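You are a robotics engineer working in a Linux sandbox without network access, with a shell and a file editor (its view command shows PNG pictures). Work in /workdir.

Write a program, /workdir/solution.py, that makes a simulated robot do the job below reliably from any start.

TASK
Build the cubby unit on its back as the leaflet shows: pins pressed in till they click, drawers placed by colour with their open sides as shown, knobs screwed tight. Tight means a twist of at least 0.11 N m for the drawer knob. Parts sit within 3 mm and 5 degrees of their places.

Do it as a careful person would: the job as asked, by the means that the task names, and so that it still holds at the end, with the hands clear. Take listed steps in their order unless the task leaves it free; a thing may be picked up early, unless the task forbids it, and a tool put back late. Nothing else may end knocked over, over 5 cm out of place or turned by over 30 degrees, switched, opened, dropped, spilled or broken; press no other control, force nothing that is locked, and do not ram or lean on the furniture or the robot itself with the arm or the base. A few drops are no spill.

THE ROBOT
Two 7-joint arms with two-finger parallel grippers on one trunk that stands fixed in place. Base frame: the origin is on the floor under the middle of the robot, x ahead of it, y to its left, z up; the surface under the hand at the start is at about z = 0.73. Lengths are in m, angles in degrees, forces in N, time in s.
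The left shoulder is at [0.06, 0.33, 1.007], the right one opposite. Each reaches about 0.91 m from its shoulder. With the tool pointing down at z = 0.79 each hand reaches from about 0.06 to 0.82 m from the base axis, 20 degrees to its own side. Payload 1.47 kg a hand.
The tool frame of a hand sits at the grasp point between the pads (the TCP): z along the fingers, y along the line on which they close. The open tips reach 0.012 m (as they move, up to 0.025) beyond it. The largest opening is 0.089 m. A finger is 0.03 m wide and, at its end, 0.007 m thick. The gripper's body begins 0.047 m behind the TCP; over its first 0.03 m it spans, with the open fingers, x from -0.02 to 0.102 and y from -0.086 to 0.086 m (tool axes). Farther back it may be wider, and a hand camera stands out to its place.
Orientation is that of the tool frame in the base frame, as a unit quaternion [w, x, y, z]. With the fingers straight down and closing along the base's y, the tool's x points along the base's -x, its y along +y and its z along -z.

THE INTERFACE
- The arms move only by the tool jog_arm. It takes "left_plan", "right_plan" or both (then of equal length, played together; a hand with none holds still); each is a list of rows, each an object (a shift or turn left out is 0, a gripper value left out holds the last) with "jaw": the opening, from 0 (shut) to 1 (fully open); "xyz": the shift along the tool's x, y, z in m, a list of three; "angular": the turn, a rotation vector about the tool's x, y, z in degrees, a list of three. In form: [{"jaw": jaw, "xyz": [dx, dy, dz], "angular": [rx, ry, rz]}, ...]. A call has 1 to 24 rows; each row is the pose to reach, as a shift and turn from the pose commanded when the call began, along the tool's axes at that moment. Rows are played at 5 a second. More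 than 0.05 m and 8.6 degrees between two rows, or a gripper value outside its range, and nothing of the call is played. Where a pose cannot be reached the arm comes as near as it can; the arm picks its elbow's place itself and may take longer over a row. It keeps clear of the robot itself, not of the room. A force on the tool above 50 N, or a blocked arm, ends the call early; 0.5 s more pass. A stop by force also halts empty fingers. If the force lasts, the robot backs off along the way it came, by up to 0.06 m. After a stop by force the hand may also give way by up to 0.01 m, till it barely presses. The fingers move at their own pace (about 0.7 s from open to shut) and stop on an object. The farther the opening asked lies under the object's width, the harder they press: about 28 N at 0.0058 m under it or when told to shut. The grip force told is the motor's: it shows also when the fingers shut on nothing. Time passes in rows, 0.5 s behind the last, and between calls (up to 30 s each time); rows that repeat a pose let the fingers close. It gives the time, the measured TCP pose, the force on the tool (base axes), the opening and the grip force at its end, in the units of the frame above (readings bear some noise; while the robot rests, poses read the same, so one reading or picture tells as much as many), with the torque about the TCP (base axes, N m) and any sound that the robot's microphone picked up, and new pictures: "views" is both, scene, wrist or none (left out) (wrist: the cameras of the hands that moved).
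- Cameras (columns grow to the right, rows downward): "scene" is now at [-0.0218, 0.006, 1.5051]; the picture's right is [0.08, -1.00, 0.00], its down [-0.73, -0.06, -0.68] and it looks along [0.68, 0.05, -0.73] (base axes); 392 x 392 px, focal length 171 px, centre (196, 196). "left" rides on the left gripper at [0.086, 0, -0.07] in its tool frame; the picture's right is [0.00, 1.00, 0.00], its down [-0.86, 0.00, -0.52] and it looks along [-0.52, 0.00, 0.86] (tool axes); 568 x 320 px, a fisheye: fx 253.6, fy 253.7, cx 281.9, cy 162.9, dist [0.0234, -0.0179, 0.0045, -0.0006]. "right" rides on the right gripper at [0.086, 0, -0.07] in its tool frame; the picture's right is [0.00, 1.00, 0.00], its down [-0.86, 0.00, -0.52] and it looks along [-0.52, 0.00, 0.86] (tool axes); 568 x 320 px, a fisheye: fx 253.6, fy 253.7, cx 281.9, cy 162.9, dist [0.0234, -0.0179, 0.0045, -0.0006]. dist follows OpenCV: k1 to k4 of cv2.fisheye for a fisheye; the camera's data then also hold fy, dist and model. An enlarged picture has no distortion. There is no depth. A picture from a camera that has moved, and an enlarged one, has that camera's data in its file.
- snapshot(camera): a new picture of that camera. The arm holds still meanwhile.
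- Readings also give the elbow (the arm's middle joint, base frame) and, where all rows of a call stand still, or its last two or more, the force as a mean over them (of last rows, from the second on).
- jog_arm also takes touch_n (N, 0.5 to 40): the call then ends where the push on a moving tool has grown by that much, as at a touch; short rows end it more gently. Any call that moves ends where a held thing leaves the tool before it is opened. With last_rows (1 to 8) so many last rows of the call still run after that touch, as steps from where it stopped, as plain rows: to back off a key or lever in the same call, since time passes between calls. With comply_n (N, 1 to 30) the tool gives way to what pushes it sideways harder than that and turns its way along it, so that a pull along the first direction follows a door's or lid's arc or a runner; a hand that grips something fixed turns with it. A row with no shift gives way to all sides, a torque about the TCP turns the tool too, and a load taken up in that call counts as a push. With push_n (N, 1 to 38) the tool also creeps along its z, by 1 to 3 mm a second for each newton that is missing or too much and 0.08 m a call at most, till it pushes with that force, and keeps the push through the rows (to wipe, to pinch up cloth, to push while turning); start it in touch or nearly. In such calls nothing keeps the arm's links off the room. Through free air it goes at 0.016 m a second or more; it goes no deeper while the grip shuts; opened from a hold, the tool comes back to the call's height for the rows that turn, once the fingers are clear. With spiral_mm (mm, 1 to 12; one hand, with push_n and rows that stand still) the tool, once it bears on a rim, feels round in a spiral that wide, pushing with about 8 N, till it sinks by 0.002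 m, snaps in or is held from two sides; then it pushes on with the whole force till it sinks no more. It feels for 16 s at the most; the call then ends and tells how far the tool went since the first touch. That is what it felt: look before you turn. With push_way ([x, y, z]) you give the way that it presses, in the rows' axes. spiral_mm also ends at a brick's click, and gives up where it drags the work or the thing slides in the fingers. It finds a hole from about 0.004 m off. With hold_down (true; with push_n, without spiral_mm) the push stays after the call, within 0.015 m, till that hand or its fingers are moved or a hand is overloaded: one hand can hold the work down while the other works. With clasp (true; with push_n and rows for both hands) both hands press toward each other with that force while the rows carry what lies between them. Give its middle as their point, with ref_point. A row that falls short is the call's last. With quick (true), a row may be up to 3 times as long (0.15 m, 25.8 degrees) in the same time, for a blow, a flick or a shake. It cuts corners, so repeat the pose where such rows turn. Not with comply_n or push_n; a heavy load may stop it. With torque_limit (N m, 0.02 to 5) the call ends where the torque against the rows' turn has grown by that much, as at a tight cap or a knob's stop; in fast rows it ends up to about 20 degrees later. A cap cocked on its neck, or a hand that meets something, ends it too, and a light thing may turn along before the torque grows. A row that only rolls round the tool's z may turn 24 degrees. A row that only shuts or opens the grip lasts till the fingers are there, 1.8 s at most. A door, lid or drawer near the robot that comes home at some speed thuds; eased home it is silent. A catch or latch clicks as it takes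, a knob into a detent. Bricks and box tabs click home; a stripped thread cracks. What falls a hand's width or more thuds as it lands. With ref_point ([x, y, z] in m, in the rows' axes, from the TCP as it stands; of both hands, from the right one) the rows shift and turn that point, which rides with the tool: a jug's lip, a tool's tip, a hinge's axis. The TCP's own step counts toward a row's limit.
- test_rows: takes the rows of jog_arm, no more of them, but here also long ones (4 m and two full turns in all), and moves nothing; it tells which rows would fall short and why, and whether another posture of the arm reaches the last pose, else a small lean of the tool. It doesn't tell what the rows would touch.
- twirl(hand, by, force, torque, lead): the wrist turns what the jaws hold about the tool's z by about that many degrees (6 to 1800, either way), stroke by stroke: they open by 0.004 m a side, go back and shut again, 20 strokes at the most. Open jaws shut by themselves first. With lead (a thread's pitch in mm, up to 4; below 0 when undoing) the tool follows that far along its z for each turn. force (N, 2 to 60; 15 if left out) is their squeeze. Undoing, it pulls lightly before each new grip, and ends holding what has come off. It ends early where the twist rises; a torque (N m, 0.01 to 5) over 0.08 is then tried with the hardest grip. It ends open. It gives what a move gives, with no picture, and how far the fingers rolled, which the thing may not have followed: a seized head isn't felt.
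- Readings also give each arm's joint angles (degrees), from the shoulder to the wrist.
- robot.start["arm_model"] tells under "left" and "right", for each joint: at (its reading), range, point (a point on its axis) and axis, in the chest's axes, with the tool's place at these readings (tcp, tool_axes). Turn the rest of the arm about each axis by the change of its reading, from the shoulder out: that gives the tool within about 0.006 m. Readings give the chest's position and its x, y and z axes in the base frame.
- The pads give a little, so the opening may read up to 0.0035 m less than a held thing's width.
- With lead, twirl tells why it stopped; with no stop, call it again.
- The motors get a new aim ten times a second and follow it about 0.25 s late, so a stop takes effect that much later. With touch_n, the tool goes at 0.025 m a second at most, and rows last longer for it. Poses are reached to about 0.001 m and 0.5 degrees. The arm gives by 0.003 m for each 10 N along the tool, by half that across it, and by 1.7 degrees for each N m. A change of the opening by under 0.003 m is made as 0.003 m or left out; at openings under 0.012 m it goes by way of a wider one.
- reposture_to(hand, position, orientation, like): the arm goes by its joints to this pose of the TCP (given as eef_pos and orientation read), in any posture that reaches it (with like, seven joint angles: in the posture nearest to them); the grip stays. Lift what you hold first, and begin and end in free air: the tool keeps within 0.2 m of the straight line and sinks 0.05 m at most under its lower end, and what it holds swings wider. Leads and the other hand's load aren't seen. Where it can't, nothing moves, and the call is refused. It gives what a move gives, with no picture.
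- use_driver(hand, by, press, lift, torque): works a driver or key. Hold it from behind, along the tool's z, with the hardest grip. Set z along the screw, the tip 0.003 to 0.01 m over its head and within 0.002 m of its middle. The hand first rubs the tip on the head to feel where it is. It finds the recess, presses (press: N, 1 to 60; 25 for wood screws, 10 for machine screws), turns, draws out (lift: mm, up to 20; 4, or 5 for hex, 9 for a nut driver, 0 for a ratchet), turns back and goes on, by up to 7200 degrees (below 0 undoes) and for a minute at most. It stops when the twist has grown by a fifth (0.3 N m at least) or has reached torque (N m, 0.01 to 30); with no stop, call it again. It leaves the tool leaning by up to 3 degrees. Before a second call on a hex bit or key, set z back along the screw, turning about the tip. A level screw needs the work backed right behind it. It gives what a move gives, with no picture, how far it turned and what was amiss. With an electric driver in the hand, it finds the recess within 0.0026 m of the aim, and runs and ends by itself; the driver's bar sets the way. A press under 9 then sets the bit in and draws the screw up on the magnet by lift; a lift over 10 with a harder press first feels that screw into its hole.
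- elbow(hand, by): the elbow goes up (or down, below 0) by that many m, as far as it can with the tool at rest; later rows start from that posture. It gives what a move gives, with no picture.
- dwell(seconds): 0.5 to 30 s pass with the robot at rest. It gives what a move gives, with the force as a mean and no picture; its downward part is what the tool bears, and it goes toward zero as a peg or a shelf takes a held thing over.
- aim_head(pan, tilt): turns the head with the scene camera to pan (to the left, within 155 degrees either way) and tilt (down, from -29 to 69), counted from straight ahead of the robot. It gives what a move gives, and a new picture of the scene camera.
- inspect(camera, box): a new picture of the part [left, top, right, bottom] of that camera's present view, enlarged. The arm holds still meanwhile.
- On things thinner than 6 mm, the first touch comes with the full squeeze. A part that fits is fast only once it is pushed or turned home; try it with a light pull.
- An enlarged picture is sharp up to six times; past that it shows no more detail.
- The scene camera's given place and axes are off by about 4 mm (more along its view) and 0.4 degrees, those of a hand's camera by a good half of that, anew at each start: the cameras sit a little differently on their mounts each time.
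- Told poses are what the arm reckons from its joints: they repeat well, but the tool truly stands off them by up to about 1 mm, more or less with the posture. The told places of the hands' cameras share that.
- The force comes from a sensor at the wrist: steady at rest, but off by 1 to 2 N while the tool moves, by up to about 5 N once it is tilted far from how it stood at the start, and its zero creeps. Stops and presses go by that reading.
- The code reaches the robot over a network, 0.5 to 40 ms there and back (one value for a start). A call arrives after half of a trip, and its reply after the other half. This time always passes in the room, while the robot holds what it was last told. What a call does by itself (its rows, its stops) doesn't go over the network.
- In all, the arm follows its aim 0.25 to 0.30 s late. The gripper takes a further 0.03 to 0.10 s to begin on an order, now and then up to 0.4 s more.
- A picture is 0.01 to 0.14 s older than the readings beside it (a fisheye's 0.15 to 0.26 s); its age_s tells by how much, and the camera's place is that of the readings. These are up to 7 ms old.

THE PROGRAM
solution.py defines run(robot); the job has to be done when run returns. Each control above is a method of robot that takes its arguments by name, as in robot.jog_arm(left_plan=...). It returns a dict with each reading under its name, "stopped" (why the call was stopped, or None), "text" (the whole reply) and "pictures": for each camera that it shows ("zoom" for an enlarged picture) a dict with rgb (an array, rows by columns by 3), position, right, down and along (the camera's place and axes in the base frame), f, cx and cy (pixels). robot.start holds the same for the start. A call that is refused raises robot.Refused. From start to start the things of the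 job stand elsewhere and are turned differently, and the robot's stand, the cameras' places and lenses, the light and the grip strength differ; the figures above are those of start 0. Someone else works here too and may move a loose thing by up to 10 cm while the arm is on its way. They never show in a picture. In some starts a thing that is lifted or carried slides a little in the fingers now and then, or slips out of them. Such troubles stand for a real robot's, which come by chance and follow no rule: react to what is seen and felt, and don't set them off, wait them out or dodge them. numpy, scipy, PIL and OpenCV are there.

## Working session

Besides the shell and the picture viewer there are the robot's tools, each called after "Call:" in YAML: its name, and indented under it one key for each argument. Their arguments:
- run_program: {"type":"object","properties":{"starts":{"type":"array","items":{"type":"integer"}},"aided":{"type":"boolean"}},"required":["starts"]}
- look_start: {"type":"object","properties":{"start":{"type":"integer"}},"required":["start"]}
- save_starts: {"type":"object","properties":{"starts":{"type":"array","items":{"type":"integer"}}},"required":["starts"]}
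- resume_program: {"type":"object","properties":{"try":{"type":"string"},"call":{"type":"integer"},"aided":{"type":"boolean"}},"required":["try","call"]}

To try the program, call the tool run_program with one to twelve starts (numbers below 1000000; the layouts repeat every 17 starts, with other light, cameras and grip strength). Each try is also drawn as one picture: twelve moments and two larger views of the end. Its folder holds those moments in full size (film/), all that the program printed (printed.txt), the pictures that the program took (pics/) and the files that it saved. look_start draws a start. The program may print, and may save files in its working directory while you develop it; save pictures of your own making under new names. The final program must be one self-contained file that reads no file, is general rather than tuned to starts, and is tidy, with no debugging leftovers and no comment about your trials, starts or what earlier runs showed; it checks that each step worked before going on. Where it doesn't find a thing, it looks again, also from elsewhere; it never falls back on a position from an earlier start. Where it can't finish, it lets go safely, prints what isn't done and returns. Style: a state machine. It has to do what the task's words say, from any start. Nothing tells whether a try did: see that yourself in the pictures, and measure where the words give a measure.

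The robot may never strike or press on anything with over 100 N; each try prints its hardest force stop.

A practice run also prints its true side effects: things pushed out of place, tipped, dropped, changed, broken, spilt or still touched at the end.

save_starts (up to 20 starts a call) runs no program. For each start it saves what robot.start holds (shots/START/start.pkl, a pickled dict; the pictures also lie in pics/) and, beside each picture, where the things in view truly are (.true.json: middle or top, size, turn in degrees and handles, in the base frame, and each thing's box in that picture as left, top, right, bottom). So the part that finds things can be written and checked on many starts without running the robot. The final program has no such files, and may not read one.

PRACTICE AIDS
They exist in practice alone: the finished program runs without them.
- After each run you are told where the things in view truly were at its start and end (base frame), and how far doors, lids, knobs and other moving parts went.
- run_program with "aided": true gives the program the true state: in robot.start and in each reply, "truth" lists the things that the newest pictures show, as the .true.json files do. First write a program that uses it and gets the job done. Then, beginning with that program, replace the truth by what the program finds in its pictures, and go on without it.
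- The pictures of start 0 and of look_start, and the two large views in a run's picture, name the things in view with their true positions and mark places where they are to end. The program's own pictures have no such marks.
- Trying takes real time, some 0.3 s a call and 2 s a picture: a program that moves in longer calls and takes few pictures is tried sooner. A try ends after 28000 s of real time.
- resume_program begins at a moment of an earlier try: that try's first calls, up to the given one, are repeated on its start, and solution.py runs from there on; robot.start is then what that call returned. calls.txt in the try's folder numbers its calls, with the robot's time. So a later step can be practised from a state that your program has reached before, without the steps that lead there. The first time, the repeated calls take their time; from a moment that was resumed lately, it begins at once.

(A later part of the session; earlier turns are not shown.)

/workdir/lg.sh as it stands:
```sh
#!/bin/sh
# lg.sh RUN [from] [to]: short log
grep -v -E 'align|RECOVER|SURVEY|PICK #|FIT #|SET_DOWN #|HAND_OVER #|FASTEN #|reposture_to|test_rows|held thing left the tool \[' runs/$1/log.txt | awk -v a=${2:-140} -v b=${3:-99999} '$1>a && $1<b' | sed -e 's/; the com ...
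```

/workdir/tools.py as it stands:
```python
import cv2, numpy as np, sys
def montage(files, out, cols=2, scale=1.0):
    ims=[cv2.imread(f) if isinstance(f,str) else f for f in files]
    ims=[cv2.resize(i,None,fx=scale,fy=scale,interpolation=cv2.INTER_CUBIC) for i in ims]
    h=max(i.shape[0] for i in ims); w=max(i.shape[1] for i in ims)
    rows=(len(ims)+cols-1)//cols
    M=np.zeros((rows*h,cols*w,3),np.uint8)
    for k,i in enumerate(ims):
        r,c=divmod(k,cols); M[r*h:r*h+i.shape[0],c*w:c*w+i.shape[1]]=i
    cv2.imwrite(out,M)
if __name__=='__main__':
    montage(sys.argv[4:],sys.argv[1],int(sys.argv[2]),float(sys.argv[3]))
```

```bash
cd /workdir && cat parts/00_head.py parts/10_shapes.py
```

```text
"""Builds the cubby unit on its back panel as the leaflet shows.

Poses are 4 x 4 matrices in the base frame, lengths are in m, angles in degrees.
The unit's frame lies in the middle of the back panel's upper face.
"""
import itertools
import re
from collections import Counter, namedtuple
from contextlib import suppress
from enum import Enum, auto
from functools import cache, cached_property

import cv2
import numpy as np
from numpy.linalg import inv, norm
from scipy import ndimage
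from scipy.spatial.transform import Rotation

X, Y, Z = np.eye(3)


class Trouble(Exception):
    """A step did not go as it should."""


class OutOfReach(Trouble):
    """An arm cannot go the way that was planned for it."""


# ---------------------------------------------------------------- geometry

def shift(*offset):
    pose = np.eye(4)
    pose[:3, 3] = np.ravel(offset)
    return pose


def turn(axis, degrees=1.0):
    pose = np.eye(4)
    pose[:3, :3] = Rotation.from_rotvec(np.radians(degrees) * np.asarray(axis, float)).as_matrix()
    return pose


def raised(pose, height):
    return shift(0, 0, height) @ pose


def apply(pose, points):
    return np.asarray(points) @ pose[:3, :3].T + pose[:3, 3]


def unit(vector):
    return vector / np.maximum(norm(vector, axis=-1, keepdims=True), 1e-9)


def rotvec(pose):
    return Rotation.from_matrix(pose[:3, :3]).as_rotvec(degrees=True)


def bearing(vector):
    return np.degrees(np.arctan2(vector[..., 1], vector[..., 0]))


def angle_between(a, b):
    return np.degrees(np.arctan2(norm(np.cross(a, b), axis=-1), (a * b).sum(-1)))


def wrapped(degrees):
    return (degrees + 180) % 360 - 180


def frame(origin, y_axis, z_axis):
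    """The pose with this z axis whose y axis is as near to the given one as can be."""
    z_axis = unit(np.asarray(z_axis, float))
    x_axis = unit(np.cross(y_axis, z_axis))
    pose = shift(origin)
    pose[:3, :3] = np.column_stack([x_axis, np.cross(z_axis, x_axis), z_axis])
    return pose


def apart(a, b, lever=0.05):
    """How far poses differ, with a turn counted as the way that it makes at the end of the lever."""
    return norm((a - b)[..., :3, :], axis=-2) @ [lever / 2, lever / 2, lever / 2, 1]


def moved(pose, step, axes):
    """The pose after a step of shift and turn that is told in the given axes."""
    return axes @ shift(step[:3]) @ turn(step[3:]) @ inv(axes) @ pose


class Table:
    """Arrays with one row for each item."""

    def __init__(self, *columns):
        self.columns = columns

    def __len__(self):
        return len(self.columns[0])

    def __add__(self, other):
        return type(self)(*map(np.concatenate, zip(self.columns, other.columns)))

    def __radd__(self, _):
        return self

    def __getitem__(self, which):
        return type(self)(*(column[which] for column in self.columns))


class Solids(Table):
    """A set of boxes and of cylinders round their own z axis."""

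    def __init__(self, *columns):
        super().__init__(*columns)
        self.centre, self.axes, self.half, self.is_round = columns

    @classmethod
    def of(cls, *spans, is_round=False):
        """Each span is (x from, x to, y from, y to, z from, z to)."""
        spans = np.array(spans, float).reshape(-1, 3, 2)
        count = len(spans)
        return cls(spans.mean(2), np.tile(np.eye(3), (count, 1, 1)),
                   abs(spans[..., 1] - spans[..., 0]) / 2, np.full(count, is_round))

    @classmethod
    def rod(cls, radius, low, high):
        return cls.of((-radius, radius, -radius, radius, low, high), is_round=True)

    def at(self, poses):
        """These solids at a pose, or at each of several poses."""
        poses = np.reshape(poses, (-1, 1, 4, 4))
        centres = (poses[..., :3, :3] @ self.centre[..., None])[..., 0] + poses[..., :3, 3]
        return Solids(centres.reshape(-1, 3), (poses[..., :3, :3] @ self.axes).reshape(-1, 3, 3),
                      np.tile(self.half, (len(poses), 1)), np.tile(self.is_round, len(poses)))

    def extent(self, directions):
        """How far each solid reaches from its centre along its (solids, ..., 3) directions."""
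        local = abs(directions.reshape(len(self), -1, 3) @ self.axes) * self.half[:, None]
        across = np.where(self.is_round[:, None], np.hypot(local[..., 0], local[..., 1]),
                          local[..., 0] + local[..., 1])
        return (across + local[..., 2]).reshape(directions.shape[:-1])

    def bounds(self):
        extent = self.extent(np.tile(np.eye(3), (len(self), 1, 1)))
        return self.centre - extent, self.centre + extent

    def bottom(self):
        return self.bounds()[0][:, 2].min()

    def gaps(self, poses, other, sweeps=np.zeros(3), horizon=0.012):
        """At each pose, the least gap to the other solids on the way of its sweep; the horizon at most."""
        gaps = np.full(len(poses), horizon)
        sweeps = np.broadcast_to(sweeps, (len(poses), 3))
        other_low, other_high = other.bounds()
        for first in range(0, len(poses), 200):
            own = self.at(poses[first:first + 200])
            sweep = np.repeat(sweeps[first:first + 200], len(self), 0)
            low, high = own.bounds()
            low, high = low + np.minimum(sweep, 0) - horizon, high + np.maximum(sweep, 0) + horizon
            near = np.nonzero(((low.min(0) < other_high) & (high.max(0) > other_low)).all(1))[0]
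            i, j = np.nonzero(((low[:, None] < other_high[near]) & (high[:, None] > other_low[near])).all(2))
            if len(i):
                np.minimum.at(gaps, first + i // len(self), own[i].separations(other[near[j]], sweep[i]))
        return gaps

    def gap(self, other):
        return self.gaps(np.eye(4)[None], other)[0]

    def separations(self, other, sweeps):
        """The widest gap along any parting axis between each swept solid and its counterpart."""
        between = other.centre - self.centre - sweeps / 2
        own, theirs = self.axes.transpose(0, 2, 1), other.axes.transpose(0, 2, 1)
        axes = unit(np.concatenate([own, theirs, np.cross(own[:, :, None], theirs[:, None]).reshape(-1, 9, 3),
                                    np.cross(own, sweeps[:, None]), (between * [1, 1, 0])[:, None]], 1))
        gaps = (abs(axes @ between[..., None]) - abs(axes @ sweeps[..., None]) / 2)[..., 0]
        return np.where(norm(axes, axis=2) > 0.5, gaps - self.extent(axes) - other.extent(axes), -1).max(1)

    def hide(self, eye, points, grown=-0.0004):
        """Which points lie behind or in these solids, seen from the eye."""
        sight = unit(points.mean(0) - eye)
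        spread = norm(np.cross(points - eye, sight), axis=1).max()
        near = self[norm(np.cross(self.centre - eye, sight), axis=1) < spread + norm(self.half, axis=1)]
        half = near.half * np.where(near.is_round[:, None], [0.7, 0.7, 1], 1) + grown
        start = np.einsum('ni,nij->nj', eye - near.centre, near.axes)[:, None]
        way = (points - eye) @ near.axes
        way = np.where(abs(way) < 1e-9, 1e-9, way)
        first, second = (-half[:, None] - start) / way, (half[:, None] - start) / way
        enter, leave = np.minimum(first, second).max(2), np.maximum(first, second).min(2)
        return ((enter < leave) & (enter < 1) & (leave > 0)).any(0)


# ---------------------------------------------------------------- the kit

BOARD, HEIGHT, SLOT, TENON = 0.012, 0.07, 0.0128, 0.008
KNOB_WIDTH, KNOB_LENGTH = 0.024, 0.022
TABLE_HEIGHT = 0.73
MAT_LEVEL, TABLE_LEVEL = -0.012, -0.024
COLOURS = ('wood', 'beech', 'black', 'mat', 'white', 'brass', 'red', 'yellow', 'green', 'blue')
Grip = namedtuple('Grip', 'point axis width cost')


class Marks(Table):
    """What a camera sees of a thing: points on its edges, and coloured points on its faces.

    A mark has a point, the edge's direction and the normals of the two faces that meet there,
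    the radius by which the edge is eased, and a tag: EDGE, OUTLINE or the index of a colour.
    """

    EDGE, OUTLINE = -1, -2

    def __init__(self, *columns):
        super().__init__(*columns)
        self.point, self.way, self.first, self.second, self.radius, self.tag = columns

    @classmethod
    def along(cls, start, end, first, second, radius, tag, step):
        count = max(1, round(norm(end - start) / step))
        points = start + (np.arange(count)[:, None] + 0.5) / count * (end - start)
        return cls(points, *(np.repeat([value], count, 0)
                             for value in (unit(end - start), first, second, radius, tag)))

    @classmethod
    def paint(cls, start, end, normal, colour, step):
        return cls.along(np.array(start), np.array(end), normal, normal, 0.0, COLOURS.index(colour), step)

    @classmethod
    def prism(cls, outline, low, high, wall, cap, radius=0.0, step=0.004):
        """An anticlockwise outline, drawn out along z."""
        corners = np.array([(x, y, 0) for x, y in outline])
        ends = np.roll(corners, -1, 0)
        normals = np.cross(unit(ends - corners), Z)
        marks = []
        for start, end, normal, before in zip(corners, ends, normals, np.roll(normals, 1, 0)):
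            marks.append(cls.along(start + low * Z, start + high * Z, before, normal, radius, cls.EDGE, step))
            for level, side, share in ((low, -Z, 0.3), (high, Z, 0.7)):
                marks.append(cls.along(start + level * Z, end + level * Z, normal, side, radius, cls.EDGE, step))
                band, inset = (low + share * (high - low)) * Z, level * Z - 0.004 * normal
                marks.append(cls.paint(start + band, end + band, normal, wall, 4 * step))
                marks.append(cls.paint(start + inset, end + inset, side, cap, 3 * step))
        return sum(marks)

    @classmethod
    def hole(cls, radius):
        """The rim of a hole that goes down from the origin."""
        rim = cls.along(radius * X - 1e-5 * Y, radius * X + 1e-5 * Y, Z, Z, 0.0, cls.EDGE, 1)
        return sum(rim.at(turn(Z, degrees)) for degrees in range(0, 360, 15))

    @classmethod
    def lathe(cls, profile, colour):
        """A profile of radii and heights, from the top down, turned round z."""
        points = np.array([(radius, 0, z) for radius, z in profile])
        normals = np.cross(unit(np.diff(points, axis=0)), Y)
        marks = []
        for k, (start, end, normal) in enumerate(zip(points, points[1:], normals)):
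            if k and np.cross(normals[k - 1], normal) @ Y > 0:
                tag = cls.EDGE if max(abs(normals[k - 1:k + 1, 2])) > 0.99 else cls.OUTLINE
                marks.append(cls.along(start - 1e-5 * Y, start + 1e-5 * Y, normals[k - 1], normal, 0.0, tag, 1))
            if abs(start[2] - end[2]) > 0.004:
                marks.append(cls.along(start, end, *(apply(turn(Z, side), normal) for side in (-7.5, 7.5)),
                                       0.0, cls.OUTLINE, 0.002))
            if norm(end - start) > 0.005:
                marks.append(cls.paint(start, end, normal, colour, 0.015))
        return sum(sum(marks).at(turn(Z, degrees)) for degrees in range(0, 360, 15))

    def at(self, pose):
        turned = (column @ pose[:3, :3].T for column in (self.way, self.first, self.second))
        return Marks(apply(pose, self.point), *turned, self.radius, self.tag)

    def some(self, count):
        return self[np.random.default_rng(0).permutation(len(self))[:count]]


def rectangle(half_x, half_y):
    return [(-half_x, -half_y), (half_x, -half_y), (half_x, half_y), (-half_x, half_y)]


class Shape:
    """A kind of thing. Its frame lies in the middle of its body's top.

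    Its pegs go into other things, and its seats are the points of its top that take other things.
    Its flips are the motions that turn it upside down and yet leave its outline much the same.
    """

    def __init__(self, name, size, body, marks, pegs=None, grips=(), turns=(0,), seats=((0, 0, 0),), flips=()):
        self.name, self.size, self.grips, self.seats, self.flips = name, np.array(size), grips, seats, flips
        self.body, self.solids = body, body + pegs if pegs else body
        self.symmetry = [turn(Z, degrees) for degrees in turns]
        self.is_round = len(turns) > 2
        self.middle = -Z * size[2] / 2
        self.marks = marks
        self.sample, self.sketch = (marks[marks.tag < 0].some(count * (8 if self.is_round else 3))
                                    + marks[marks.tag >= 0].some(count) for count in (48, 16))


def board(name, length, face, notches=(), slots=(), tenons=()):
    """A board on edge, with notches from above, slots from below and tenons."""
    def steps(level, places, width, rise):
        return [(x + side * width / 2, level + up * rise)
                for x in places for side, up in ((-1, 0), (-1, 1), (1, 1), (1, 0))]

    end, half = length / 2, BOARD / 2
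    lower = steps(-HEIGHT, slots, SLOT, 0.046) + steps(-HEIGHT, tenons, 0.024, -TENON)
    outline = [(-end, -HEIGHT), *lower, (end, -HEIGHT), (end, 0), *steps(0, notches, SLOT, -0.024)[::-1], (-end, 0)]
    cuts = [-end, *(x + side * SLOT / 2 for x in notches + slots for side in (-1, 1)), end]
    body = Solids.of((-end, end, -half, half, -0.024 if slots else -HEIGHT, -0.024 if notches else 0),
                     *((a, b, -half, half, -HEIGHT, 0) for a, b in zip(cuts[::2], cuts[1::2]) if len(cuts) > 2))
    pegs = Solids.of(*((x - 0.012, x + 0.012, -half, half, -HEIGHT - TENON, -HEIGHT) for x in tenons))
    marks = Marks.prism(outline, -half, half, 'wood', face, 0.002).at(turn(X, 90))
    seats = [(x, 0, 0) for x in slots]
    marks = sum([marks, *(Marks.hole(0.0033).at(shift(seat)) for seat in seats)])
    places = (0, -0.035, 0.035, -0.064, 0.064) if length > 0.1 else (0,)
    grips = [Grip((x, 0, z), Y, BOARD, abs(x) * 30 + cost) for x in places
             for z, cost in ((-0.036, 0), (-0.02, 1.5), (-0.007, 4), (-0.0005, 7))]
    if length > 0.1:
        grips += [Grip((x, 0, -HEIGHT / 2), Z, HEIGHT, 1 + abs(x) * 10) for x in (0, -0.064, 0.064)]
    else:
        grips += [Grip((0, 0, z), X, length, 1) for z in (-0.012, -0.035, -0.058)]
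    return Shape(name, (length, BOARD, HEIGHT), body, marks, pegs, grips, (0, 180), seats,
                 [shift(0, 0, -HEIGHT) @ turn(X, 180)])


def drawer(colour):
    """A drawer on its back end: the front with its stud is on top, the open side faces -y."""
    x, y = 0.0265, 0.025
    body = Marks.prism(rectangle(x, y), -0.08, -0.008, 'beech', 'beech')
    front = Marks.prism(rectangle(x - 0.008, y - 0.008), -0.008, 0, colour, colour)
    marks = (body[(body.tag < 0) | (body.first @ Y > -0.5)] + front[front.tag >= 0]
             + Marks.prism(rectangle(x, y), -0.008, 0, colour, colour))
    grips = [Grip((0, 0, -0.0095), X, 2 * x, 0)]
    grips += [Grip((0, side * 0.017, z), X, 2 * x, 1) for side in (-1, 1) for z in (-0.008, -0.072)]
    grips += [Grip((side * 0.018, 0, z), Y, 2 * y, 2) for side in (-1, 1) for z in (-0.006, -0.074)]
    return Shape(f'{colour} drawer', (2 * x, 2 * y, 0.08), Solids.of((-x, x, -y, y, -0.08, 0)), marks,
                 Solids.rod(0.003, 0, 0.009), grips)


def turned_part(name, colour, body, pegs, profile):
    """A round part that is held by its head; the profile is in mm."""
    profile = np.array([(0, 0), *profile, (0, profile[-1][1])]) / 1000
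    width = 2 * profile[:, 0].max()
    grips = [Grip((0, 0, -0.012), Y, width, 0), Grip((0, 0, -0.006), Y, width, 0.7)]
    return Shape(name, (width, width, 0.012), body, Marks.lathe(profile, colour), pegs, grips, range(0, 360, 30),
                 flips=[] if pegs else [shift(0, 0, profile[-1, 1]) @ turn(X, 180)])


def back_panel():
    x, y = 0.088, 0.125
    solids = Solids.of((-x, x, -y, y, -BOARD, 0))
    marks = Marks.prism(rectangle(x, y), -BOARD, 0, 'wood', 'wood')
    marks = marks[(marks.second @ Z > 0.5) & (np.minimum(*(abs(marks.point[:, :2]) - (x, y)).T) < -0.008)]
    mortise = Marks.prism(rectangle(0.0124, SLOT / 2), -BOARD, 0, 'wood', 'wood')
    mortise = mortise[(mortise.second @ Z > 0.5) & (mortise.tag < 0)]
    for place in (*itertools.product((-0.032, 0.032), (-0.1, -0.1 / 3, 0.1)), (0.032, 0.1 / 3)):
        marks += mortise.at(shift(*place, 0))
    around = Marks.prism(rectangle(x + 0.022, y + 0.022), -0.02, -BOARD, 'mat', 'mat', step=0.012)
    return Shape('back panel', (2 * x, 2 * y, BOARD), solids, marks + around[(around.first @ Z > 0.5)])


def block(name, size, colour, step=0.004):
    x, y, z = size
    return Shape(name, size, Solids.of((-x / 2, x / 2, -y / 2, y / 2, -z, 0)),
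                 Marks.prism(rectangle(x / 2, y / 2), -z, 0, colour, colour, step=step), turns=(0, 180))


PANEL = back_panel()
SIDE = board('side panel', 0.176, 'black', notches=(-0.064, 0, 0.064), tenons=(-0.032, 0.032))
SHELF = board('shelf board', 0.25, 'wood', slots=(-0.1, 0.1))
DIVIDER = board('divider', 0.051, 'black', tenons=(0,))
PIN = turned_part('locking pin', 'brass', Solids.rod(0.008, -0.012, 0), Solids.rod(0.003, -0.048, -0.012),
                  [(6.5, 0), (8, -1.5), (8, -10.5), (6.5, -12), (3, -12), (3, -45), (2, -48)])
KNOB = turned_part('knob', 'beech', Solids.rod(0.012, -0.012, 0) + Solids.rod(0.009, -KNOB_LENGTH, -0.012), None,
                   [(9.9, 0), (12, -3), (12, -9), (9, -14), (9, -22)])
DRAWERS = {colour: drawer(colour) for colour in ('red', 'yellow', 'green', 'blue')}
PIN_BLOCK = block('block', (0.17, 0.026, 0.026), 'beech')
LEAFLET = block('leaflet', (0.297, 0.42, 0.002), 'white', 0.01)
```

```bash
cd /workdir && W=200 ./lg.sh 026_start46 540 750 | head -80; cat runs/026_start46/printed.txt | tail
```

```text
 548.0 leg FIT [-32. -33.3 70. ] y0 t0.0 0.0
 565.2 STEP 12 green drawer right [ -3.8 -194.1 68. ] y-146 t0.0 lean 0 roll -66 g [0. 0. 8.7] w53 FIT 1.0
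 571.1 confirm green drawer [91] False 0.03>0.03 d [0. 0. 0.] rot 0.0 [ -3.8 -194.1 68. ] y-146 t0.0 [0.0, -7.68, -6.84, -4.68]
 571.1 !! PICK: the green drawer is not where it was
 587.7 confirm knob [92, 93, 94, 95] False 0.29>0.29 d [0. 0. 0.] rot 0.0 [ -80.6 -233.4 10. ] y-0 t0.0 ERR[0.2 0.1 0. ] ty83.0 tt0
 587.7 update [92, 93, 94, 95] [ -3.8 -194.1 20. ] y-0 t0.0 missing {}
 587.7 + green drawer 0.53 [ -21.4 -218.6 68. ] y-146 t0.0 ERR[-0.6 0.9 0.6] ty-145.0 tt0
 587.7 + knob 0.45 [ -80.4 -232.9 10. ] y-0 t0.0 ERR[0.4 0.6 0.1] ty83.0 tt0
 587.7 STEP 12 green drawer right [ -21.4 -218.6 68. ] y-146 t0.0 lean 0 roll -63 g [0. 0. 8.7] w53 FIT 1.0
 594.3 STEP 12 green drawer right [ -21.3 -218.3 68. ] y35 t0.0 lean 0 roll 117 g [0. 0. 8.7] w53 FIT 1.0
 603.9 STEP 12 green drawer right [ -21.3 -219.2 68. ] y-145 t0.0 lean 0 roll -63 g [0. 0. 8.7] w53 FIT 1.0
 610.3 STEP 12 green drawer right [ -21.6 -219. 68. ] y35 t0.0 lean 0 roll 117 g [0. 0. 8.7] w53 FIT 1.0
 616.6 STEP 12 green drawer right [ -21.5 -219. 68.1] y-145 t0.0 lean 0 roll -63 g [0. 0. 8.7] w53 FIT 1.0
 623.0 STEP 12 green drawer right [ -21.4 -219.3 68.1] y35 t0.0 lean 0 roll 117 g [0. 0. 8.7] w53 FIT 1.0
 629.4 STEP 12 green drawer right [ -21.3 -219.3 68.1] y-145 t0.0 lean 0 roll -63 g [0. 0. 8.7] w53 FIT 1.0
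 635.8 STEP 12 green drawer right [ -21.4 -219.4 68.1] y35 t0.0 lean 0 roll 118 g [0. 0. 8.7] w53 FIT 1.0
 642.1 STEP 12 green drawer right [ -21.3 -219.4 68.1] y-145 t0.0 lean 0 roll -63 g [0. 0. 8.7] w53 FIT 1.0
 648.5 STEP 12 green drawer right [ -21.5 -218.9 68.1] y35 t0.0 lean 0 roll 118 g [0. 0. 8.7] w53 FIT 1.0
 654.9 STEP 12 green drawer right [ -21.2 -219.3 68.1] y-145 t0.0 lean 0 roll -63 g [0. 0. 8.7] w53 FIT 1.0
 661.2 STEP 12 green drawer right [ -21.4 -219.2 68.1] y35 t0.0 lean 0 roll 117 g [0. 0. 8.7] w53 FIT 1.0
 667.6 STEP 12 green drawer right [ -21.5 -219.3 68.1] y-145 t0.0 lean 0 roll -63 g [0. 0. 8.7] w53 FIT 1.0
 674.0 STEP 12 green drawer right [ -21.7 -218.7 68.1] y35 t0.0 lean 0 roll 117 g [0. 0. 8.7] w53 FIT 1.0
 680.4 STEP 12 green drawer right [ -21.5 -218.9 68.1] y-145 t0.0 lean 0 roll -63 g [0. 0. 8.7] w53 FIT 1.0
 686.8 STEP 12 green drawer right [ -21.5 -219.4 68.1] y35 t0.0 lean 0 roll 117 g [0. 0. 8.7] w53 FIT 1.0
 693.1 STEP 12 green drawer right [ -21.4 -219.3 68.1] y-145 t0.0 lean 0 roll -63 g [0. 0. 8.7] w53 FIT 1.0
 699.5 STEP 12 green drawer right [ -21.3 -219.3 68.1] y35 t0.0 lean 0 roll 117 g [0. 0. 8.7] w53 FIT 1.0
 706.0 STEP 12 green drawer right [ -21.4 -219.8 68.1] y-145 t0.0 lean 0 roll -63 g [0. 0. 8.7] w53 FIT 1.0
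 712.4 STEP 12 green drawer right [ -21.6 -219.2 68.1] y35 t0.0 lean 0 roll 118 g [0. 0. 8.7] w53 FIT 1.0
 718.9 STEP 12 green drawer right [ -21.6 -219.3 68.2] y-145 t0.0 lean 0 roll -63 g [0. 0. 8.7] w53 FIT 1.0
 725.3 STEP 12 green drawer right [ -21.5 -219.5 68.2] y35 t0.0 lean 0 roll 117 g [0. 0. 8.7] w53 FIT 1.0
 731.8 STEP 12 green drawer right [ -21.2 -219.3 68.2] y-145 t0.0 lean 0 roll -63 g [0. 0. 8.7] w53 FIT 1.0
 738.2 FINISH #524
 740.7 !! Not done: green drawer, blue drawer, yellow drawer, red drawer, knob, knob, knob, knob.
done 12 troubles 1
```

```bash
cd /workdir && cat parts/30_vision.py | sed -n 150,432p; grep -E 'confirm green' runs/026_start46/log.txt | cut -c1-220 | sed -n 1,14p; cat t19.py
```

```text
        if len(marks):
            marks = marks[~solids.hide(self.eye, marks.point)]
        sight, corner = marks.point - self.eye, marks.first + marks.second
        grazing = unit(np.cross(sight, marks.way))
        grazing *= np.sign((grazing * corner).sum(1, keepdims=True))
        on_outline = (sight * marks.first).sum(1) * (sight * marks.second).sum(1) < 0
        bulge = np.where(on_outline[:, None], grazing, unit(corner))
        return marks.point + marks.radius[:, None] * (bulge - corner), marks.way, on_outline

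    def offsets(self, points, ways, reach):
        """How far the picture's edges lie from the points: the normals, the distances and their weights."""
        sight = points - self.eye
        normals = unit(np.cross(sight, ways))
        pixels = self.project(points)
        across, along = ((self.project(points + 1e-4 * way) - pixels) * 1e4 for way in (normals, ways))
        reach = np.maximum(reach, 1.5 / norm(across, axis=1))[:, None]
        steps = np.linspace(-1.5, 1.5, 31) * reach
        spots = pixels[:, None] + steps[..., None] * across[:, None]

        def sample(aside):
            where = (spots + aside[:, None]).astype(np.float32)
            return cv2.remap(self.image, where, None, cv2.INTER_LINEAR, borderMode=cv2.BORDER_REPLICATE)

        slope = norm(sum(sample(k * unit(along) + 0.7 * unit(across)) - sample(k * unit(along) - 0.7 * unit(across))
                         for k in (-1.5, 0, 1.5)), axis=2) / 4.2
        peaks = (slope[:, 1:-1] >= slope[:, :-2]) & (slope[:, 1:-1] >= slope[:, 2:])
        best = (peaks * slope[:, 1:-1] * np.exp(-(steps / reach)[:, 1:-1] ** 2)).argmax(1) + 1
        rows = np.arange(len(points))
        before, top, after = (slope[rows, best + k] for k in (-1, 0, 1))
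        finer = np.clip((before - after) / np.minimum(2 * (before - 2 * top + after), -1e-9), -1, 1)
        weights = (top ** 2 / (top ** 2 + 0.04 ** 2) * norm(np.cross(unit(sight), ways), axis=1)
                   / (1 + (norm(sight, axis=1) / self.focal / 0.0007) ** 2))
        return normals, steps[rows, best] + finer * 0.1 * reach[:, 0], weights


def likeness(marks, poses, views, solids=None, trust=0.0):
    """How well the pictures show the marks at each pose, from 0 to 1; it tends to trust where few are in sight."""
    is_edge = marks.tag < 0
    edge_marks, colour_marks = marks[is_edge], marks[~is_edge]
    totals = np.zeros((4, len(poses)))
    for view in views:
        to_camera = inv(view.pose) @ poses
        turned, offset = to_camera[:, :3, :3].transpose(0, 2, 1), to_camera[:, None, :3, 3]
        eyes = -(offset @ to_camera[:, :3, :3])[:, 0]
        for k, some in ((0, edge_marks), (2, colour_marks)):
            shown = view.facing(some, eyes)
            local = (some.point @ turned + offset)[shown]
            flat = local[:, :2] / np.maximum(local[:, 2:], 1e-3)
            which, mark = np.nonzero(shown)
            if k == 0:
                ways = (some.way @ turned)[shown]
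                value, free = view.edge_at(flat * view.focal + view.centre, ways[:, :2] - flat * ways[:, 2:])
            else:
                value, free = view.colour_at(flat * view.focal + view.centre, some.tag[mark])
            if solids is not None and len(local):
                free &= ~solids.hide(view.eye, apply(view.pose, local))
            totals[k:k + 2] += [np.bincount(which, weights, len(poses)) for weights in (value * free, free)]
    edge, colour = ((totals[k] + share * trust) / (totals[k + 1] + share + 1e-9)
                    for k, share in ((0, 0.04 * len(edge_marks)), (2, 0.02 * len(colour_marks))))
    return edge * colour if len(edge_marks) else colour


def distinct(poses, count):
    """The first so many of the poses that are not much like an earlier one."""
    chosen = poses[:1]
    for pose in poses[1:]:
        if len(chosen) < count and apart(pose, chosen, 0.03).min() > 0.008:
            chosen = np.concatenate([chosen, [pose]])
    return chosen


def jittered(shape, poses, slack, count, axes):
    """Each pose, and so many random steps from it of about the slack, in the given axes or round its middle."""
    random = np.random.default_rng(round(1e6 * slack[0]))
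    steps = random.normal(size=(count, 6)) * slack * (random.random((count, 6)) < 0.7)
    motions = np.array([np.eye(4)] + [shift(step[:3]) @ turn(step[3:]) for step in steps])
    pivots = np.array([shift(apply(pose, shape.middle)) if axes is None else axes for pose in poses])[:, None]
    return pivots @ motions @ inv(pivots) @ poses[:, None]


def climb(shape, poses, views, slack, axes=None, keep=16):
    """The best of the poses, each improved by ever smaller random steps."""
    for marks, count in ((shape.sketch[shape.sketch.tag >= 0], 10000), (shape.sketch, 1500), (shape.sample, 600)):
        scores = [likeness(marks, poses[k:k + 500], views) for k in range(0, len(poses), 500)]
        poses = poses[np.argsort(-np.concatenate(scores))[:count]]
    poses = distinct(poses, keep)
    for scale in (1, 0.7, 0.5, 0.35, 0.2):
        trials = jittered(shape, poses, slack * scale, 24, axes)
        scores = likeness(shape.sample, trials.reshape(-1, 4, 4), views).reshape(len(poses), -1)
        poses = trials[np.arange(len(poses)), scores.argmax(1)]
    scores = scores.max(1)
    return distinct(poses[np.argsort(-scores)[:np.sum(scores >= 0.45 * scores.max())]], keep)


def refine(shape, pose, views, solids, slack, axes=None, cameras=(), reaches=(0.003, 0.002, 0.0013, 0.001)):
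    """Fits the shape's edges to the pictures; the listed cameras are corrected along with it."""
    axes = shift(apply(pose, shape.middle)) if axes is None else axes
    stiffness = np.diag(np.concatenate([slack, *(camera.slack for camera in cameras)]) ** -2.0)
    state = np.concatenate([np.zeros(6), *([*camera.mount[:3, 3], *rotvec(camera.mount)] for camera in cameras)])

    def rates(points, normals, origin):
        return np.hstack([normals @ origin[:3, :3],
                          np.radians(np.cross(points - origin[:3, 3], normals)) @ origin[:3, :3]])

    for reach in reaches:
        now, found = moved(pose, state[:6], axes), []
        for view in views:
            points, ways, on_outline = view.seen(shape.marks.at(now), solids + shape.solids.at(now))
            if len(points):
                normals, offsets, weights = view.offsets(points, ways, reach)
                rows = [rates(points, normals, axes)]
                rows += [-rates(points, normals, view.pose) * (view.camera is camera) for camera in cameras]
                found.append((np.hstack(rows), offsets, weights * (0.5 + 0.5 * on_outline)))
        if not found:
            break
        rows, offsets, weights = map(np.concatenate, zip(*found))
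        step = np.zeros_like(state)
        for width in (1, 0.6, 0.35):
            weighted = rows.T * weights / (1 + ((offsets - rows @ step) / (width * reach)) ** 2) / 0.001 ** 2
            step = np.linalg.solve(weighted @ rows + stiffness, weighted @ offsets - stiffness @ state)
        state = state + step
        for k, camera in enumerate(cameras, 1):
            camera.mount = moved(np.eye(4), state[6 * k:6 * k + 6], np.eye(4))
    return moved(pose, state[:6], axes)


def straight_edges(views, low, high):
    """The straight edges in a box of space that the views agree on, as pairs of ends."""
    found = []
    for a, b in itertools.combinations(views, 2):
        rays = a.rays(a.lines), b.rays(b.lines)
        normal_a, normal_b = (unit(np.cross(ends[:, 0], ends[:, 1])) for ends in rays)
        depth = (normal_b @ (b.eye - a.eye)) / (rays[0] @ normal_b.T + 1e-12)
        middle = a.eye + np.einsum('ikj,ikx->ijx', depth, rays[0]) / 2
        i, j = np.nonzero(((middle > low) & (middle < high)).all(2) & (abs(normal_a @ normal_b.T) < 0.98))
        ends_a = a.eye + depth[i, :, j, None] * rays[0][i]
        ends_b = b.eye + rays[1][j] * ((normal_a[i] @ (a.eye - b.eye))[:, None]
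                                       / (rays[1][j] * normal_a[i, None]).sum(2))[..., None]
        way = unit(ends_a[:, 1] - ends_a[:, 0])
        span_a, span_b = (np.sort(((ends - ends_a[:, :1]) * way[:, None]).sum(2)) for ends in (ends_a, ends_b))
        span = np.column_stack([np.maximum(span_a, span_b)[:, 0], np.minimum(span_a, span_b)[:, 1]])
        good = np.diff(span)[:, 0] > np.maximum(0.011, 0.4 * np.maximum(np.diff(span_a), np.diff(span_b))[:, 0])
        found.append((ends_a[:, :1] + span[..., None] * way[:, None])[good])
    ends = np.concatenate(found)
    points = ends[:, :1] + np.linspace(0.1, 0.9, 7)[:, None] * (ends[:, 1:] - ends[:, :1])
    support = 0
    for view in views:
        pixels = view.project(points)
        value, free = view.edge_at(pixels, pixels[:, -1:] - pixels[:, :1])
        support += (free * np.maximum(value - 0.3, -0.1)).mean(1)
    ends = ends[np.argsort(-support * norm(ends[:, 1] - ends[:, 0], axis=1) ** 0.3)]
    cells = np.rint(np.hstack([ends.mean(1) / 0.005, np.diff(ends, axis=1)[:, 0] ** 2 / 0.0005]))
    return ends[np.sort(np.unique(cells, axis=0, return_index=True)[1])[:700]]


def box_guesses(shape, ends):
    """Poses at which a corner of the shape's body lies where two edges meet squarely, or where a level one ends."""
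    tops = ends[:150][abs(ends[:150, 1, 2] - ends[:150, 0, 2]) < 0.003].reshape(-1, 1, 3)
    ends = np.concatenate([ends, tops - [0 * Z, 0.021 * Z]])
    way = unit(ends[:, 1] - ends[:, 0])
    i, j = np.nonzero(np.triu(abs(way @ way.T) < 0.1))
    between = ends[j, 0] - ends[i, 0]
    meet = abs((between * np.cross(way[i], way[j])).sum(1)) < 0.003
    i, j, between = i[meet], j[meet], between[meet]
    corner = ends[i, 0] + way[i] * ((between * way[i]).sum(1) - (between * way[j]).sum(1)
                                    * (way[i] * way[j]).sum(1))[:, None]
    legs, spans = [], []
    for k in (i, j):
        span = ((ends[k] - corner[:, None]) * way[k, None]).sum(2)
        sign = np.sign(span.sum(1, keepdims=True))
        legs.append(way[k] * sign)
        spans.append(np.sort(span * sign))
    third = unit(np.cross(*legs))
    axes = np.stack([legs[0], np.cross(third, legs[0]), third], 2)
    poses = []
    for order in map(list, itertools.permutations(range(3))):
        size = shape.size[order]
        fits = np.all([(span[:, 0] > -0.004) & (span[:, 0] < 0.3 * length) & (span[:, 1] > 0.25 * length)
                       & (span[:, 1] < length + 0.005) for span, length in zip(spans, size)], 0)
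        for side, flip_x, flip_z in itertools.product((-1, 1), (1, -1)[:3 - len(shape.symmetry)], (-1, 1)):
            own = axes[fits][:, :, np.argsort(order)]
            x, z = flip_x * own[:, :, 0], flip_z * own[:, :, 2]
            pose = np.tile(np.eye(4), (len(own), 1, 1))
            pose[:, :3] = np.stack([x, np.cross(z, x), z, corner[fits] + axes[fits] @ (size * [1, 1, side] / 2)
                                    + z * shape.size[2] / 2], 2)
            poses.append(pose)
    return np.concatenate(poses)


def round_guesses(shape, views, low, high):
    """Poses at which the shape's head lies where the views show a round spot of its colour."""
    grid = np.stack(np.meshgrid(*map(np.arange, low, high, [0.004] * 3), indexing='ij'), -1)
    points, tag = grid.reshape(-1, 3), shape.sample.tag[-1]
    colours = [view.colour_at(view.project(points), tag) for view in views]
    count = sum(free for _, free in colours)
    likely = np.nonzero((sum(value * free for value, free in colours) > 0.45 * count) & (count > 1))[0]
    ring, score = np.array([turn(Z, degrees)[:2, 0] for degrees in range(0, 360, 30)]), np.zeros(len(points))
    for view, (colour, _) in zip(views, colours):
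        radius = 0.53 * shape.size[0] * view.focal / norm(points[likely] - view.eye, axis=1)
        value, free = view.edge_at(view.project(points[likely])[:, None] + radius[:, None, None] * ring,
                                   ring[:, ::-1] * [-1, 1])
        score[likely] += (value * free).mean(1) * colour[likely] / (count[likely] + 1)
    score *= score == ndimage.maximum_filter(score.reshape(grid.shape[:3]), 5).ravel()
    leans = [turn(Z, heading) @ turn(Y, lean) for lean, step in ((0, 360), (45, 45), (90, 30), (135, 90), (180, 360))
             for heading in range(0, 360, step)]
    return np.array([shift(points[k]) @ lean @ shift(-shape.middle) for k in np.argsort(-score)[:40] for lean in leans])


def anyhow(shape):
    """The slack of a pose that is free in every way."""
    return np.repeat([0.003, 0.25 / max(shape.size)], 3)


def sliding(shape):
    """The slack of a pose that rests on a level."""
    return anyhow(shape) * [1, 1, 0.01, 0.002, 0.002, 1]


def match(shape, pose, views, solids, trust=0.0):
    return likeness(shape.marks, pose[None], views, solids + shape.solids.at(pose), trust)[0]


def locate(shape, pose, views, solids, slack, axes=None):
    """A pose corrected as far as the pictures call for it, and how well it then shows."""
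    starts = (pose, *climb(shape, jittered(shape, pose[None], slack, 400, axes)[0], views, slack / 3, axes, keep=2))
    poses = np.array([pose, *(refine(shape, start, views, solids, slack / 3, axes) for start in starts)])
    scores = np.array([match(shape, other, views, solids, trust=0.65) for other in poses])
    best = (scores - np.minimum(12 * apart(poses, pose), 0.12) - 0.03 * (apart(poses, pose) == 0)).argmax()
    return poses[best], scores[best]


def levelled(shape, pose, levels):
    """The pose squarely at rest on one of the levels, if it nearly is so."""
    axis = 2 if shape.is_round else abs(pose[2, :3]).argmax()
    up, middle = pose[:3, axis] * np.sign(pose[2, axis]), shift(apply(pose, shape.middle))
    if angle_between(up, Z) > (25 if shape.is_round else 10):
        return None
    pose = moved(pose, [0, 0, 0, *unit(np.cross(up, Z)) * angle_between(up, Z)], middle)
    rise = min(np.array(levels) - shape.solids.at(pose).bottom(), key=abs)
    return raised(pose, rise) if abs(rise) < 0.006 else None


def openness(pose, views, solids):
    """How much the pictures speak for a drawer's open side, across which inner corners show, being as in this pose."""
    evidence = 0
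    for view in views:
        aside, facing, _ = unit(apply(pose, (0, -0.025, -0.04)) - view.eye) @ pose[:3, :3]
        half = 0.021 - 0.002 * abs(aside) / max(facing, 0.18)
        points = apply(pose, [(x, -0.0255, z) for z in np.linspace(-0.017, -0.068, 18)
                              for x in np.linspace(-half, half, 27)])
        row, column, free = view.index(view.project(points))
        in_sight = (free & ~solids.hide(view.eye, points, 0.001)).reshape(18, -1).all(1)
        lines = view.image[row, column, 0].reshape(18, -1)[in_sight]
        if len(lines) > 7:
            contrast = np.median(abs(lines[:, 2:] - lines[:, :-2]).max(1))
            evidence += np.interp(facing, [0.18, 0.3], [0, 1.5]) * np.interp(contrast, [0.08, 0.13, 0.2], [-1, 0, 1])
    return evidence


def settle(shape, pose, views, solids, levels):
    """Yields a rough pose made exact, freely and at rest on a level, each time with its merit and its slack."""
    pose = refine(shape, pose, views, solids, anyhow(shape))
    yield 0.88 * match(shape, pose, views, solids) + 0.02 * pose[2, 2], pose, anyhow(shape) / 3
    pose = levelled(shape, pose, levels)
    if pose is not None:
        pose = refine(shape, pose, views, solids, sliding(shape))
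        yield match(shape, pose, views, solids) + 0.02 * pose[2, 2], pose, sliding(shape)


def guesses(shapes, views, low, high):
    """Yields the shapes that may be in a box of space, each with a rough pose."""
    ends = None
    for shape in shapes:
        if shape.is_round:
            poses = round_guesses(shape, views, low, high)
        else:
            ends = straight_edges(views, low, high) if ends is None else ends
            poses = box_guesses(shape, ends)
        middles = (poses @ [*shape.middle, 1])[:, :3]
        poses = poses[middles[:, 2] - abs(poses[:, 2, :3]) @ shape.size / 2 > low[2] - 0.006]
        if len(poses):
            for pose in climb(shape, poses, views, anyhow(shape), keep=40 if shape.is_round else 16):
                yield from ((shape, pose @ flip) for flip in (np.eye(4), *shape.flips))
 571.1   confirm green drawer [91] False 0.03>0.03 d [0. 0. 0.] rot 0.0 [  -3.8 -194.1   68. ] y-146 t0.0  [0.0, -7.68, -6.84, -4.68]
 594.3   confirm green drawer [96] True 0.57>0.60 d [ 0.1  0.3 -0. ] rot 0.0 [ -21.3 -218.3   68. ] y35 t0.0 ERR[-0.5  1.2  0.6] ty-145.0 tt0 [0.0, -3.45, -0.54, -3.58]
 603.9   confirm green drawer [97] True 0.59>0.65 d [-0.  -0.9  0. ] rot 0.0 [ -21.3 -219.2   68. ] y-145 t0.0 ERR[-0.5  0.3  0.6] ty-145.0 tt0 [0.0, -3.6, -1.23, -3.54]
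 610.3   confirm green drawer [98] True 0.59>0.61 d [-0.4  0.2 -0. ] rot 0.0 [ -21.6 -219.    68. ] y35 t0.0 ERR[-0.8  0.5  0.6] ty-145.0 tt0 [0.0, -3.34, -0.89, -3.37]
 616.6   confirm green drawer [99] True 0.65>0.67 d [0.2 0.  0. ] rot 0.0 [ -21.5 -219.    68.1] y-145 t0.0 ERR[-0.7  0.5  0.6] ty-145.0 tt0 [0.0, -3.3, -1.06, -3.28]
 623.0   confirm green drawer [100] True 0.60>0.61 d [ 0.1 -0.2 -0. ] rot 0.0 [ -21.4 -219.3   68.1] y35 t0.0 ERR[-0.6  0.3  0.6] ty-145.0 tt0 [0.0, -3.32, -0.97, -3.33]
 629.4   confirm green drawer [101] True 0.66>0.66 d [ 0.1  0.  -0. ] rot 0.0 [ -21.3 -219.3   68.1] y-145 t0.0 ERR[-0.5  0.3  0.6] ty-145.0 tt0 [0.0, -3.17, -1.01, -3.16]
 635.8   confirm green drawer [102] True 0.60>0.60 d [-0.1 -0.1 -0. ] rot 0.0 [ -21.4 -219.4   68.1] y35 t0.0 ERR[-0.6  0.2  0.6] ty-145.0 tt0 [0.0, -3.24, -0.99, -3.24]
 642.1   confirm green drawer [103] True 0.66>0.66 d [ 0.1 -0.   0. ] rot 0.0 [ -21.3 -219.4   68.1] y-145 t0.0 ERR[-0.5  0.1  0.7] ty-145.0 tt0 [0.0, -3.15, -1.0, -3.15]
 648.5   confirm green drawer [104] True 0.56>0.61 d [-0.2  0.5  0. ] rot 0.0 [ -21.5 -218.9   68.1] y35 t0.0 ERR[-0.7  0.6  0.7] ty-145.0 tt0 [0.0, -3.23, -1.0, -3.23]
 654.9   confirm green drawer [105] True 0.62>0.66 d [ 0.4 -0.4 -0. ] rot 0.0 [ -21.2 -219.3   68.1] y-145 t0.0 ERR[-0.4  0.2  0.7] ty-145.0 tt0 [0.0, -3.15, -1.0, -3.15]
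 661.2   confirm green drawer [106] True 0.58>0.59 d [-0.3  0.1 -0. ] rot 0.0 [ -21.4 -219.2   68.1] y35 t0.0 ERR[-0.6  0.3  0.7] ty-145.0 tt0 [0.0, -3.24, -1.0, -3.24]
 667.6   confirm green drawer [107] True 0.65>0.66 d [-0.  -0.1 -0. ] rot 0.0 [ -21.5 -219.3   68.1] y-145 t0.0 ERR[-0.7  0.2  0.7] ty-145.0 tt0 [0.0, -3.16, -1.0, -3.16]
 674.0   confirm green drawer [108] True 0.55>0.59 d [-0.2  0.6 -0. ] rot 0.0 [ -21.7 -218.7   68.1] y35 t0.0 ERR[-0.8  0.8  0.7] ty-145.0 tt0 [0.0, -3.16, -1.0, -3.16]
from off import *
L=[]
for a in sys.argv[1:]:
    w,views,d=load('runs/%s.pkl'%a); part=w.parts[d['part']]; sol=w.solids(part)
    part.pose=locate(part.shape,part.pose,views,sol,part.slack,d['axes'])[0]
    print(a,[[round(openness(part.pose@turn(Z,90*k),[v],sol),2) for k in range(4)] for v in views])
    for v in views: L.append(cv2.resize(v.rgb[...,::-1],(380,380)))
from tools import montage
montage(L,'tmp/a.png',5)
```

```bash
cd /workdir && python3 t19.py 026_start46/c096 026_start46/c097 026_start46/c098 026_start46/c099; ls runs/026_start46 | grep -E '^[uc]' | tr '\n' ' ' | cut -c1-900; sed -n 1,150p parts/30_vision.py
```

```text
026_start46/c096 [[0.0, 0.0, 1.5, 0.0]]
026_start46/c097 [[0.0, 0.0, 1.5, 0.0]]
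026_start46/c098 [[0.0, 0.0, 1.5, 0.0]]
026_start46/c099 [[0.0, 0.0, 1.5, 0.0]]
c031.pkl c032.pkl c034.pkl c036.pkl c037.pkl c039.pkl c041.pkl c042.pkl c044.pkl c046.pkl c047.pkl c049.pkl c051.pkl c052.pkl c054.pkl c056.pkl c057.pkl c059.pkl c061.pkl c062.pkl c064.pkl c066.pkl c067.pkl c069.pkl c071.pkl c072.pkl c074.pkl c076.pkl c077.pkl c079.pkl c081.pkl c082.pkl c084.pkl c086.pkl c087.pkl c089.pkl c091.pkl c096.pkl c097.pkl c098.pkl c099.pkl c100.pkl c101.pkl c102.pkl c103.pkl c104.pkl c105.pkl c106.pkl c107.pkl c108.pkl c109.pkl c110.pkl c111.pkl c112.pkl c113.pkl c114.pkl c115.pkl c116.pkl c117.pkl c118.pkl calls.txt u015.pkl u019.pkl u023.pkl u027.pkl u092.pkl 


# ---------------------------------------------------------------- vision

BINS = 12
GLARE = 5.35
PALETTE = {
    # The middle and the spread of log brightness, log red / green and log green / blue.
    'wood': ((-0.6, 0.02, 0.02), (1.4, 0.11, 0.14)),
    'beech': ((-0.6, 0.08, 0.08), (1.3, 0.1, 0.14)),
    'black': ((-1.2, -0.05, -0.05), (0.9, 0.14, 0.14)),
    'mat': ((-0.5, -0.17, -0.15), (0.8, 0.09, 0.12)),
    'white': ((0.05, -0.09, -0.2), (0.5, 0.11, 0.13)),
    'brass': ((-0.7, 0.08, 0.52), (1.6, 0.14, 0.28)),
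    'red': ((-0.6, 0.6, -0.13), (0.9, 0.3, 0.17)),
    'yellow': ((-0.35, 0.03, 0.62), (1.0, 0.13, 0.45)),
    'green': ((-0.5, -0.56, 0.2), (0.9, 0.25, 0.17)),
    'blue': ((-0.45, -0.42, -0.58), (0.9, 0.25, 0.22)),
}
TONES, SPREADS = np.array([PALETTE[colour] for colour in COLOURS]).transpose(1, 0, 2)
TO_TONE = np.array([[1 / 3, 1, 0], [1 / 3, -1, 1], [1 / 3, 0, -1]])


def told_pose(picture):
    pose = shift(picture['position'])
    axes = np.column_stack([picture['right'], picture['down'], picture['along']])
    pose[:3, :3] = Rotation.from_matrix(axes).as_matrix()
    return pose


class Camera:
    """A camera's correction: how it sits on its mount, and how it renders the back panel's wood."""

    def __init__(self, slack):
        self.slack = np.repeat(slack, 3)
        self.mount = np.eye(4)
        self.wood = None

    def estimate(self, view):
        """Takes the tone of wood roughly from the brightest part of a picture of the whole kit."""
        tones = view.tones[view.free]
        self.wood = np.median(tones[tones[:, 0] > np.percentile(tones[:, 0], 85)], 0) + (-0.05, 0.08, 0.18)

    def balance(self, views, origin):
        """Takes the tone of wood from the back panel at this pose."""
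        points = apply(origin, [(x, y, 0) for x in (-0.06, 0, 0.06) for y in (-0.07, 0, 0.07)])
        spots = [(view, *view.index(view.project(points))) for view in views if view.camera is self]
        if not any(free.any() for *_, free in spots):
            raise Trouble('a camera does not show the back panel')
        self.wood = np.median(np.concatenate([view.tones[row, column][free] for view, row, column, free in spots]), 0)


class View:
    """An enlarged picture, with the solids of the robot that may hide things in it."""

    def __init__(self, picture, camera, screens):
        self.camera, self.screens = camera, screens
        self.told = told_pose(picture)
        self.focal, self.centre = picture['f'], np.array([picture['cx'], picture['cy']]) - 0.5
        self.image = np.log(cv2.GaussianBlur(picture['rgb'].astype(np.float32), (0, 0), 0.7) + 12)
        self.size = len(self.image)

    @property
    def pose(self):
        return self.told @ self.camera.mount

    @property
    def eye(self):
        return self.pose[:3, 3]

    def move(self, motion):
        self.told, self.screens = motion @ self.told, self.screens.at(motion)

    def project(self, points):
        local = apply(inv(self.pose), points)
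        return local[..., :2] / np.maximum(local[..., 2:], 1e-3) * self.focal + self.centre

    def rays(self, pixels):
        flat = (pixels - self.centre) / self.focal
        return np.concatenate([flat, np.ones_like(flat[..., :1])], -1) @ self.pose[:3, :3].T

    def index(self, pixels):
        """Rows and columns of these pixels, and which of them show more than the robot."""
        column, row = np.moveaxis(np.clip(pixels + 0.5, 0, self.size - 1).astype(int), -1, 0)
        return row, column, self.free[row, column]

    def shows(self, point):
        return self.index(self.project(point))[2]

    @cached_property
    def free(self):
        cells = np.stack(np.meshgrid(*[np.arange(2, self.size, 4.0)] * 2), -1)
        hidden = self.screens.hide(self.eye, self.eye + 2 * self.rays(cells.reshape(-1, 2)), 0.0005)
        free = ~np.kron(hidden.reshape(cells.shape[:2]), np.ones((4, 4), bool))[:self.size, :self.size]
        return ndimage.binary_erosion(free, iterations=3)

    @cached_property
    def tones(self):
        return cv2.GaussianBlur(self.image, (0, 0), 1.2) @ TO_TONE

    @cached_property
    def edges(self):
        """For each direction, how near each pixel is to a clear edge that runs that way."""
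        dx, dy = (cv2.Sobel(self.image, -1, *order, scale=1 / 8) for order in ((1, 0), (0, 1)))
        cosine, sine = (cv2.GaussianBlur(part.sum(2), (0, 0), 1) for part in (dy * dy - dx * dx, -2 * dx * dy))
        strength, angle = np.hypot(cosine, sine) ** 0.5, np.arctan2(sine, cosine)
        strength = np.maximum(strength - 2 * np.median(strength), 0)
        strength /= strength + 0.03
        maps = []
        for k in range(BINS):
            near = strength * np.exp(8 * (np.cos(angle - np.float32(2 * np.pi * k / BINS)) - 1))
            for _ in range(6):
                near = np.maximum(near, 0.72 * cv2.dilate(near, None))
            maps.append(near)
        return (np.array(maps) * 255).astype(np.uint8)

    @cached_property
    def lines(self):
        """The two ends of each straight edge in the picture."""
        finder = cv2.createLineSegmentDetector()
        channels = np.clip((self.image - 2.4) * 80, 0, 255).astype(np.uint8).transpose(2, 0, 1)
        ends = np.concatenate([np.reshape(found, (-1, 2, 2)) for found in
                               (finder.detect(channel.copy())[0] for channel in channels[::2]) if found is not None])
        length = norm(ends[:, 1] - ends[:, 0], axis=1) * self.index(ends.mean(1))[2]
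        return ends[np.argsort(-length)[:min(700, (length > 12).sum())]]

    def edge_at(self, pixels, ways):
        row, column, free = self.index(pixels)
        direction = np.rint(np.arctan2(ways[..., 1], ways[..., 0]) * (BINS / np.pi)).astype(int) % BINS
        return self.edges[direction, row, column] / 255, free

    def colour_at(self, pixels, tags):
        row, column, free = self.index(pixels)
        tones = self.tones[row, column]
        off = (tones - self.camera.wood - TONES[tags]) / SPREADS[tags]
        glint = (tones[..., 0] > GLARE) & (tags == COLOURS.index('brass'))
        return np.maximum(1 / (1 + (off * off).sum(-1) ** 2 / 4), 0.7 * glint), free

    def facing(self, marks, eyes):
        """Which marks face each of the eyes; these are given in the marks' frame."""
        least = np.where(marks.tag < 0, 0, 0.3) * norm(eyes - marks.point[:1].sum(0), axis=-1, keepdims=True)
        first, second = (eyes @ normal.T - (marks.point * normal).sum(1) > least
                         for normal in (marks.first, marks.second))
        return np.where(marks.tag == Marks.OUTLINE, first ^ second, first | second)

    def seen(self, marks, solids):
        """The edge marks in sight, each moved to where its eased edge shows."""
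        marks = marks[(marks.tag < 0) & self.facing(marks, self.eye)]
        marks = marks[self.shows(marks.point)]
        if len(marks):
```

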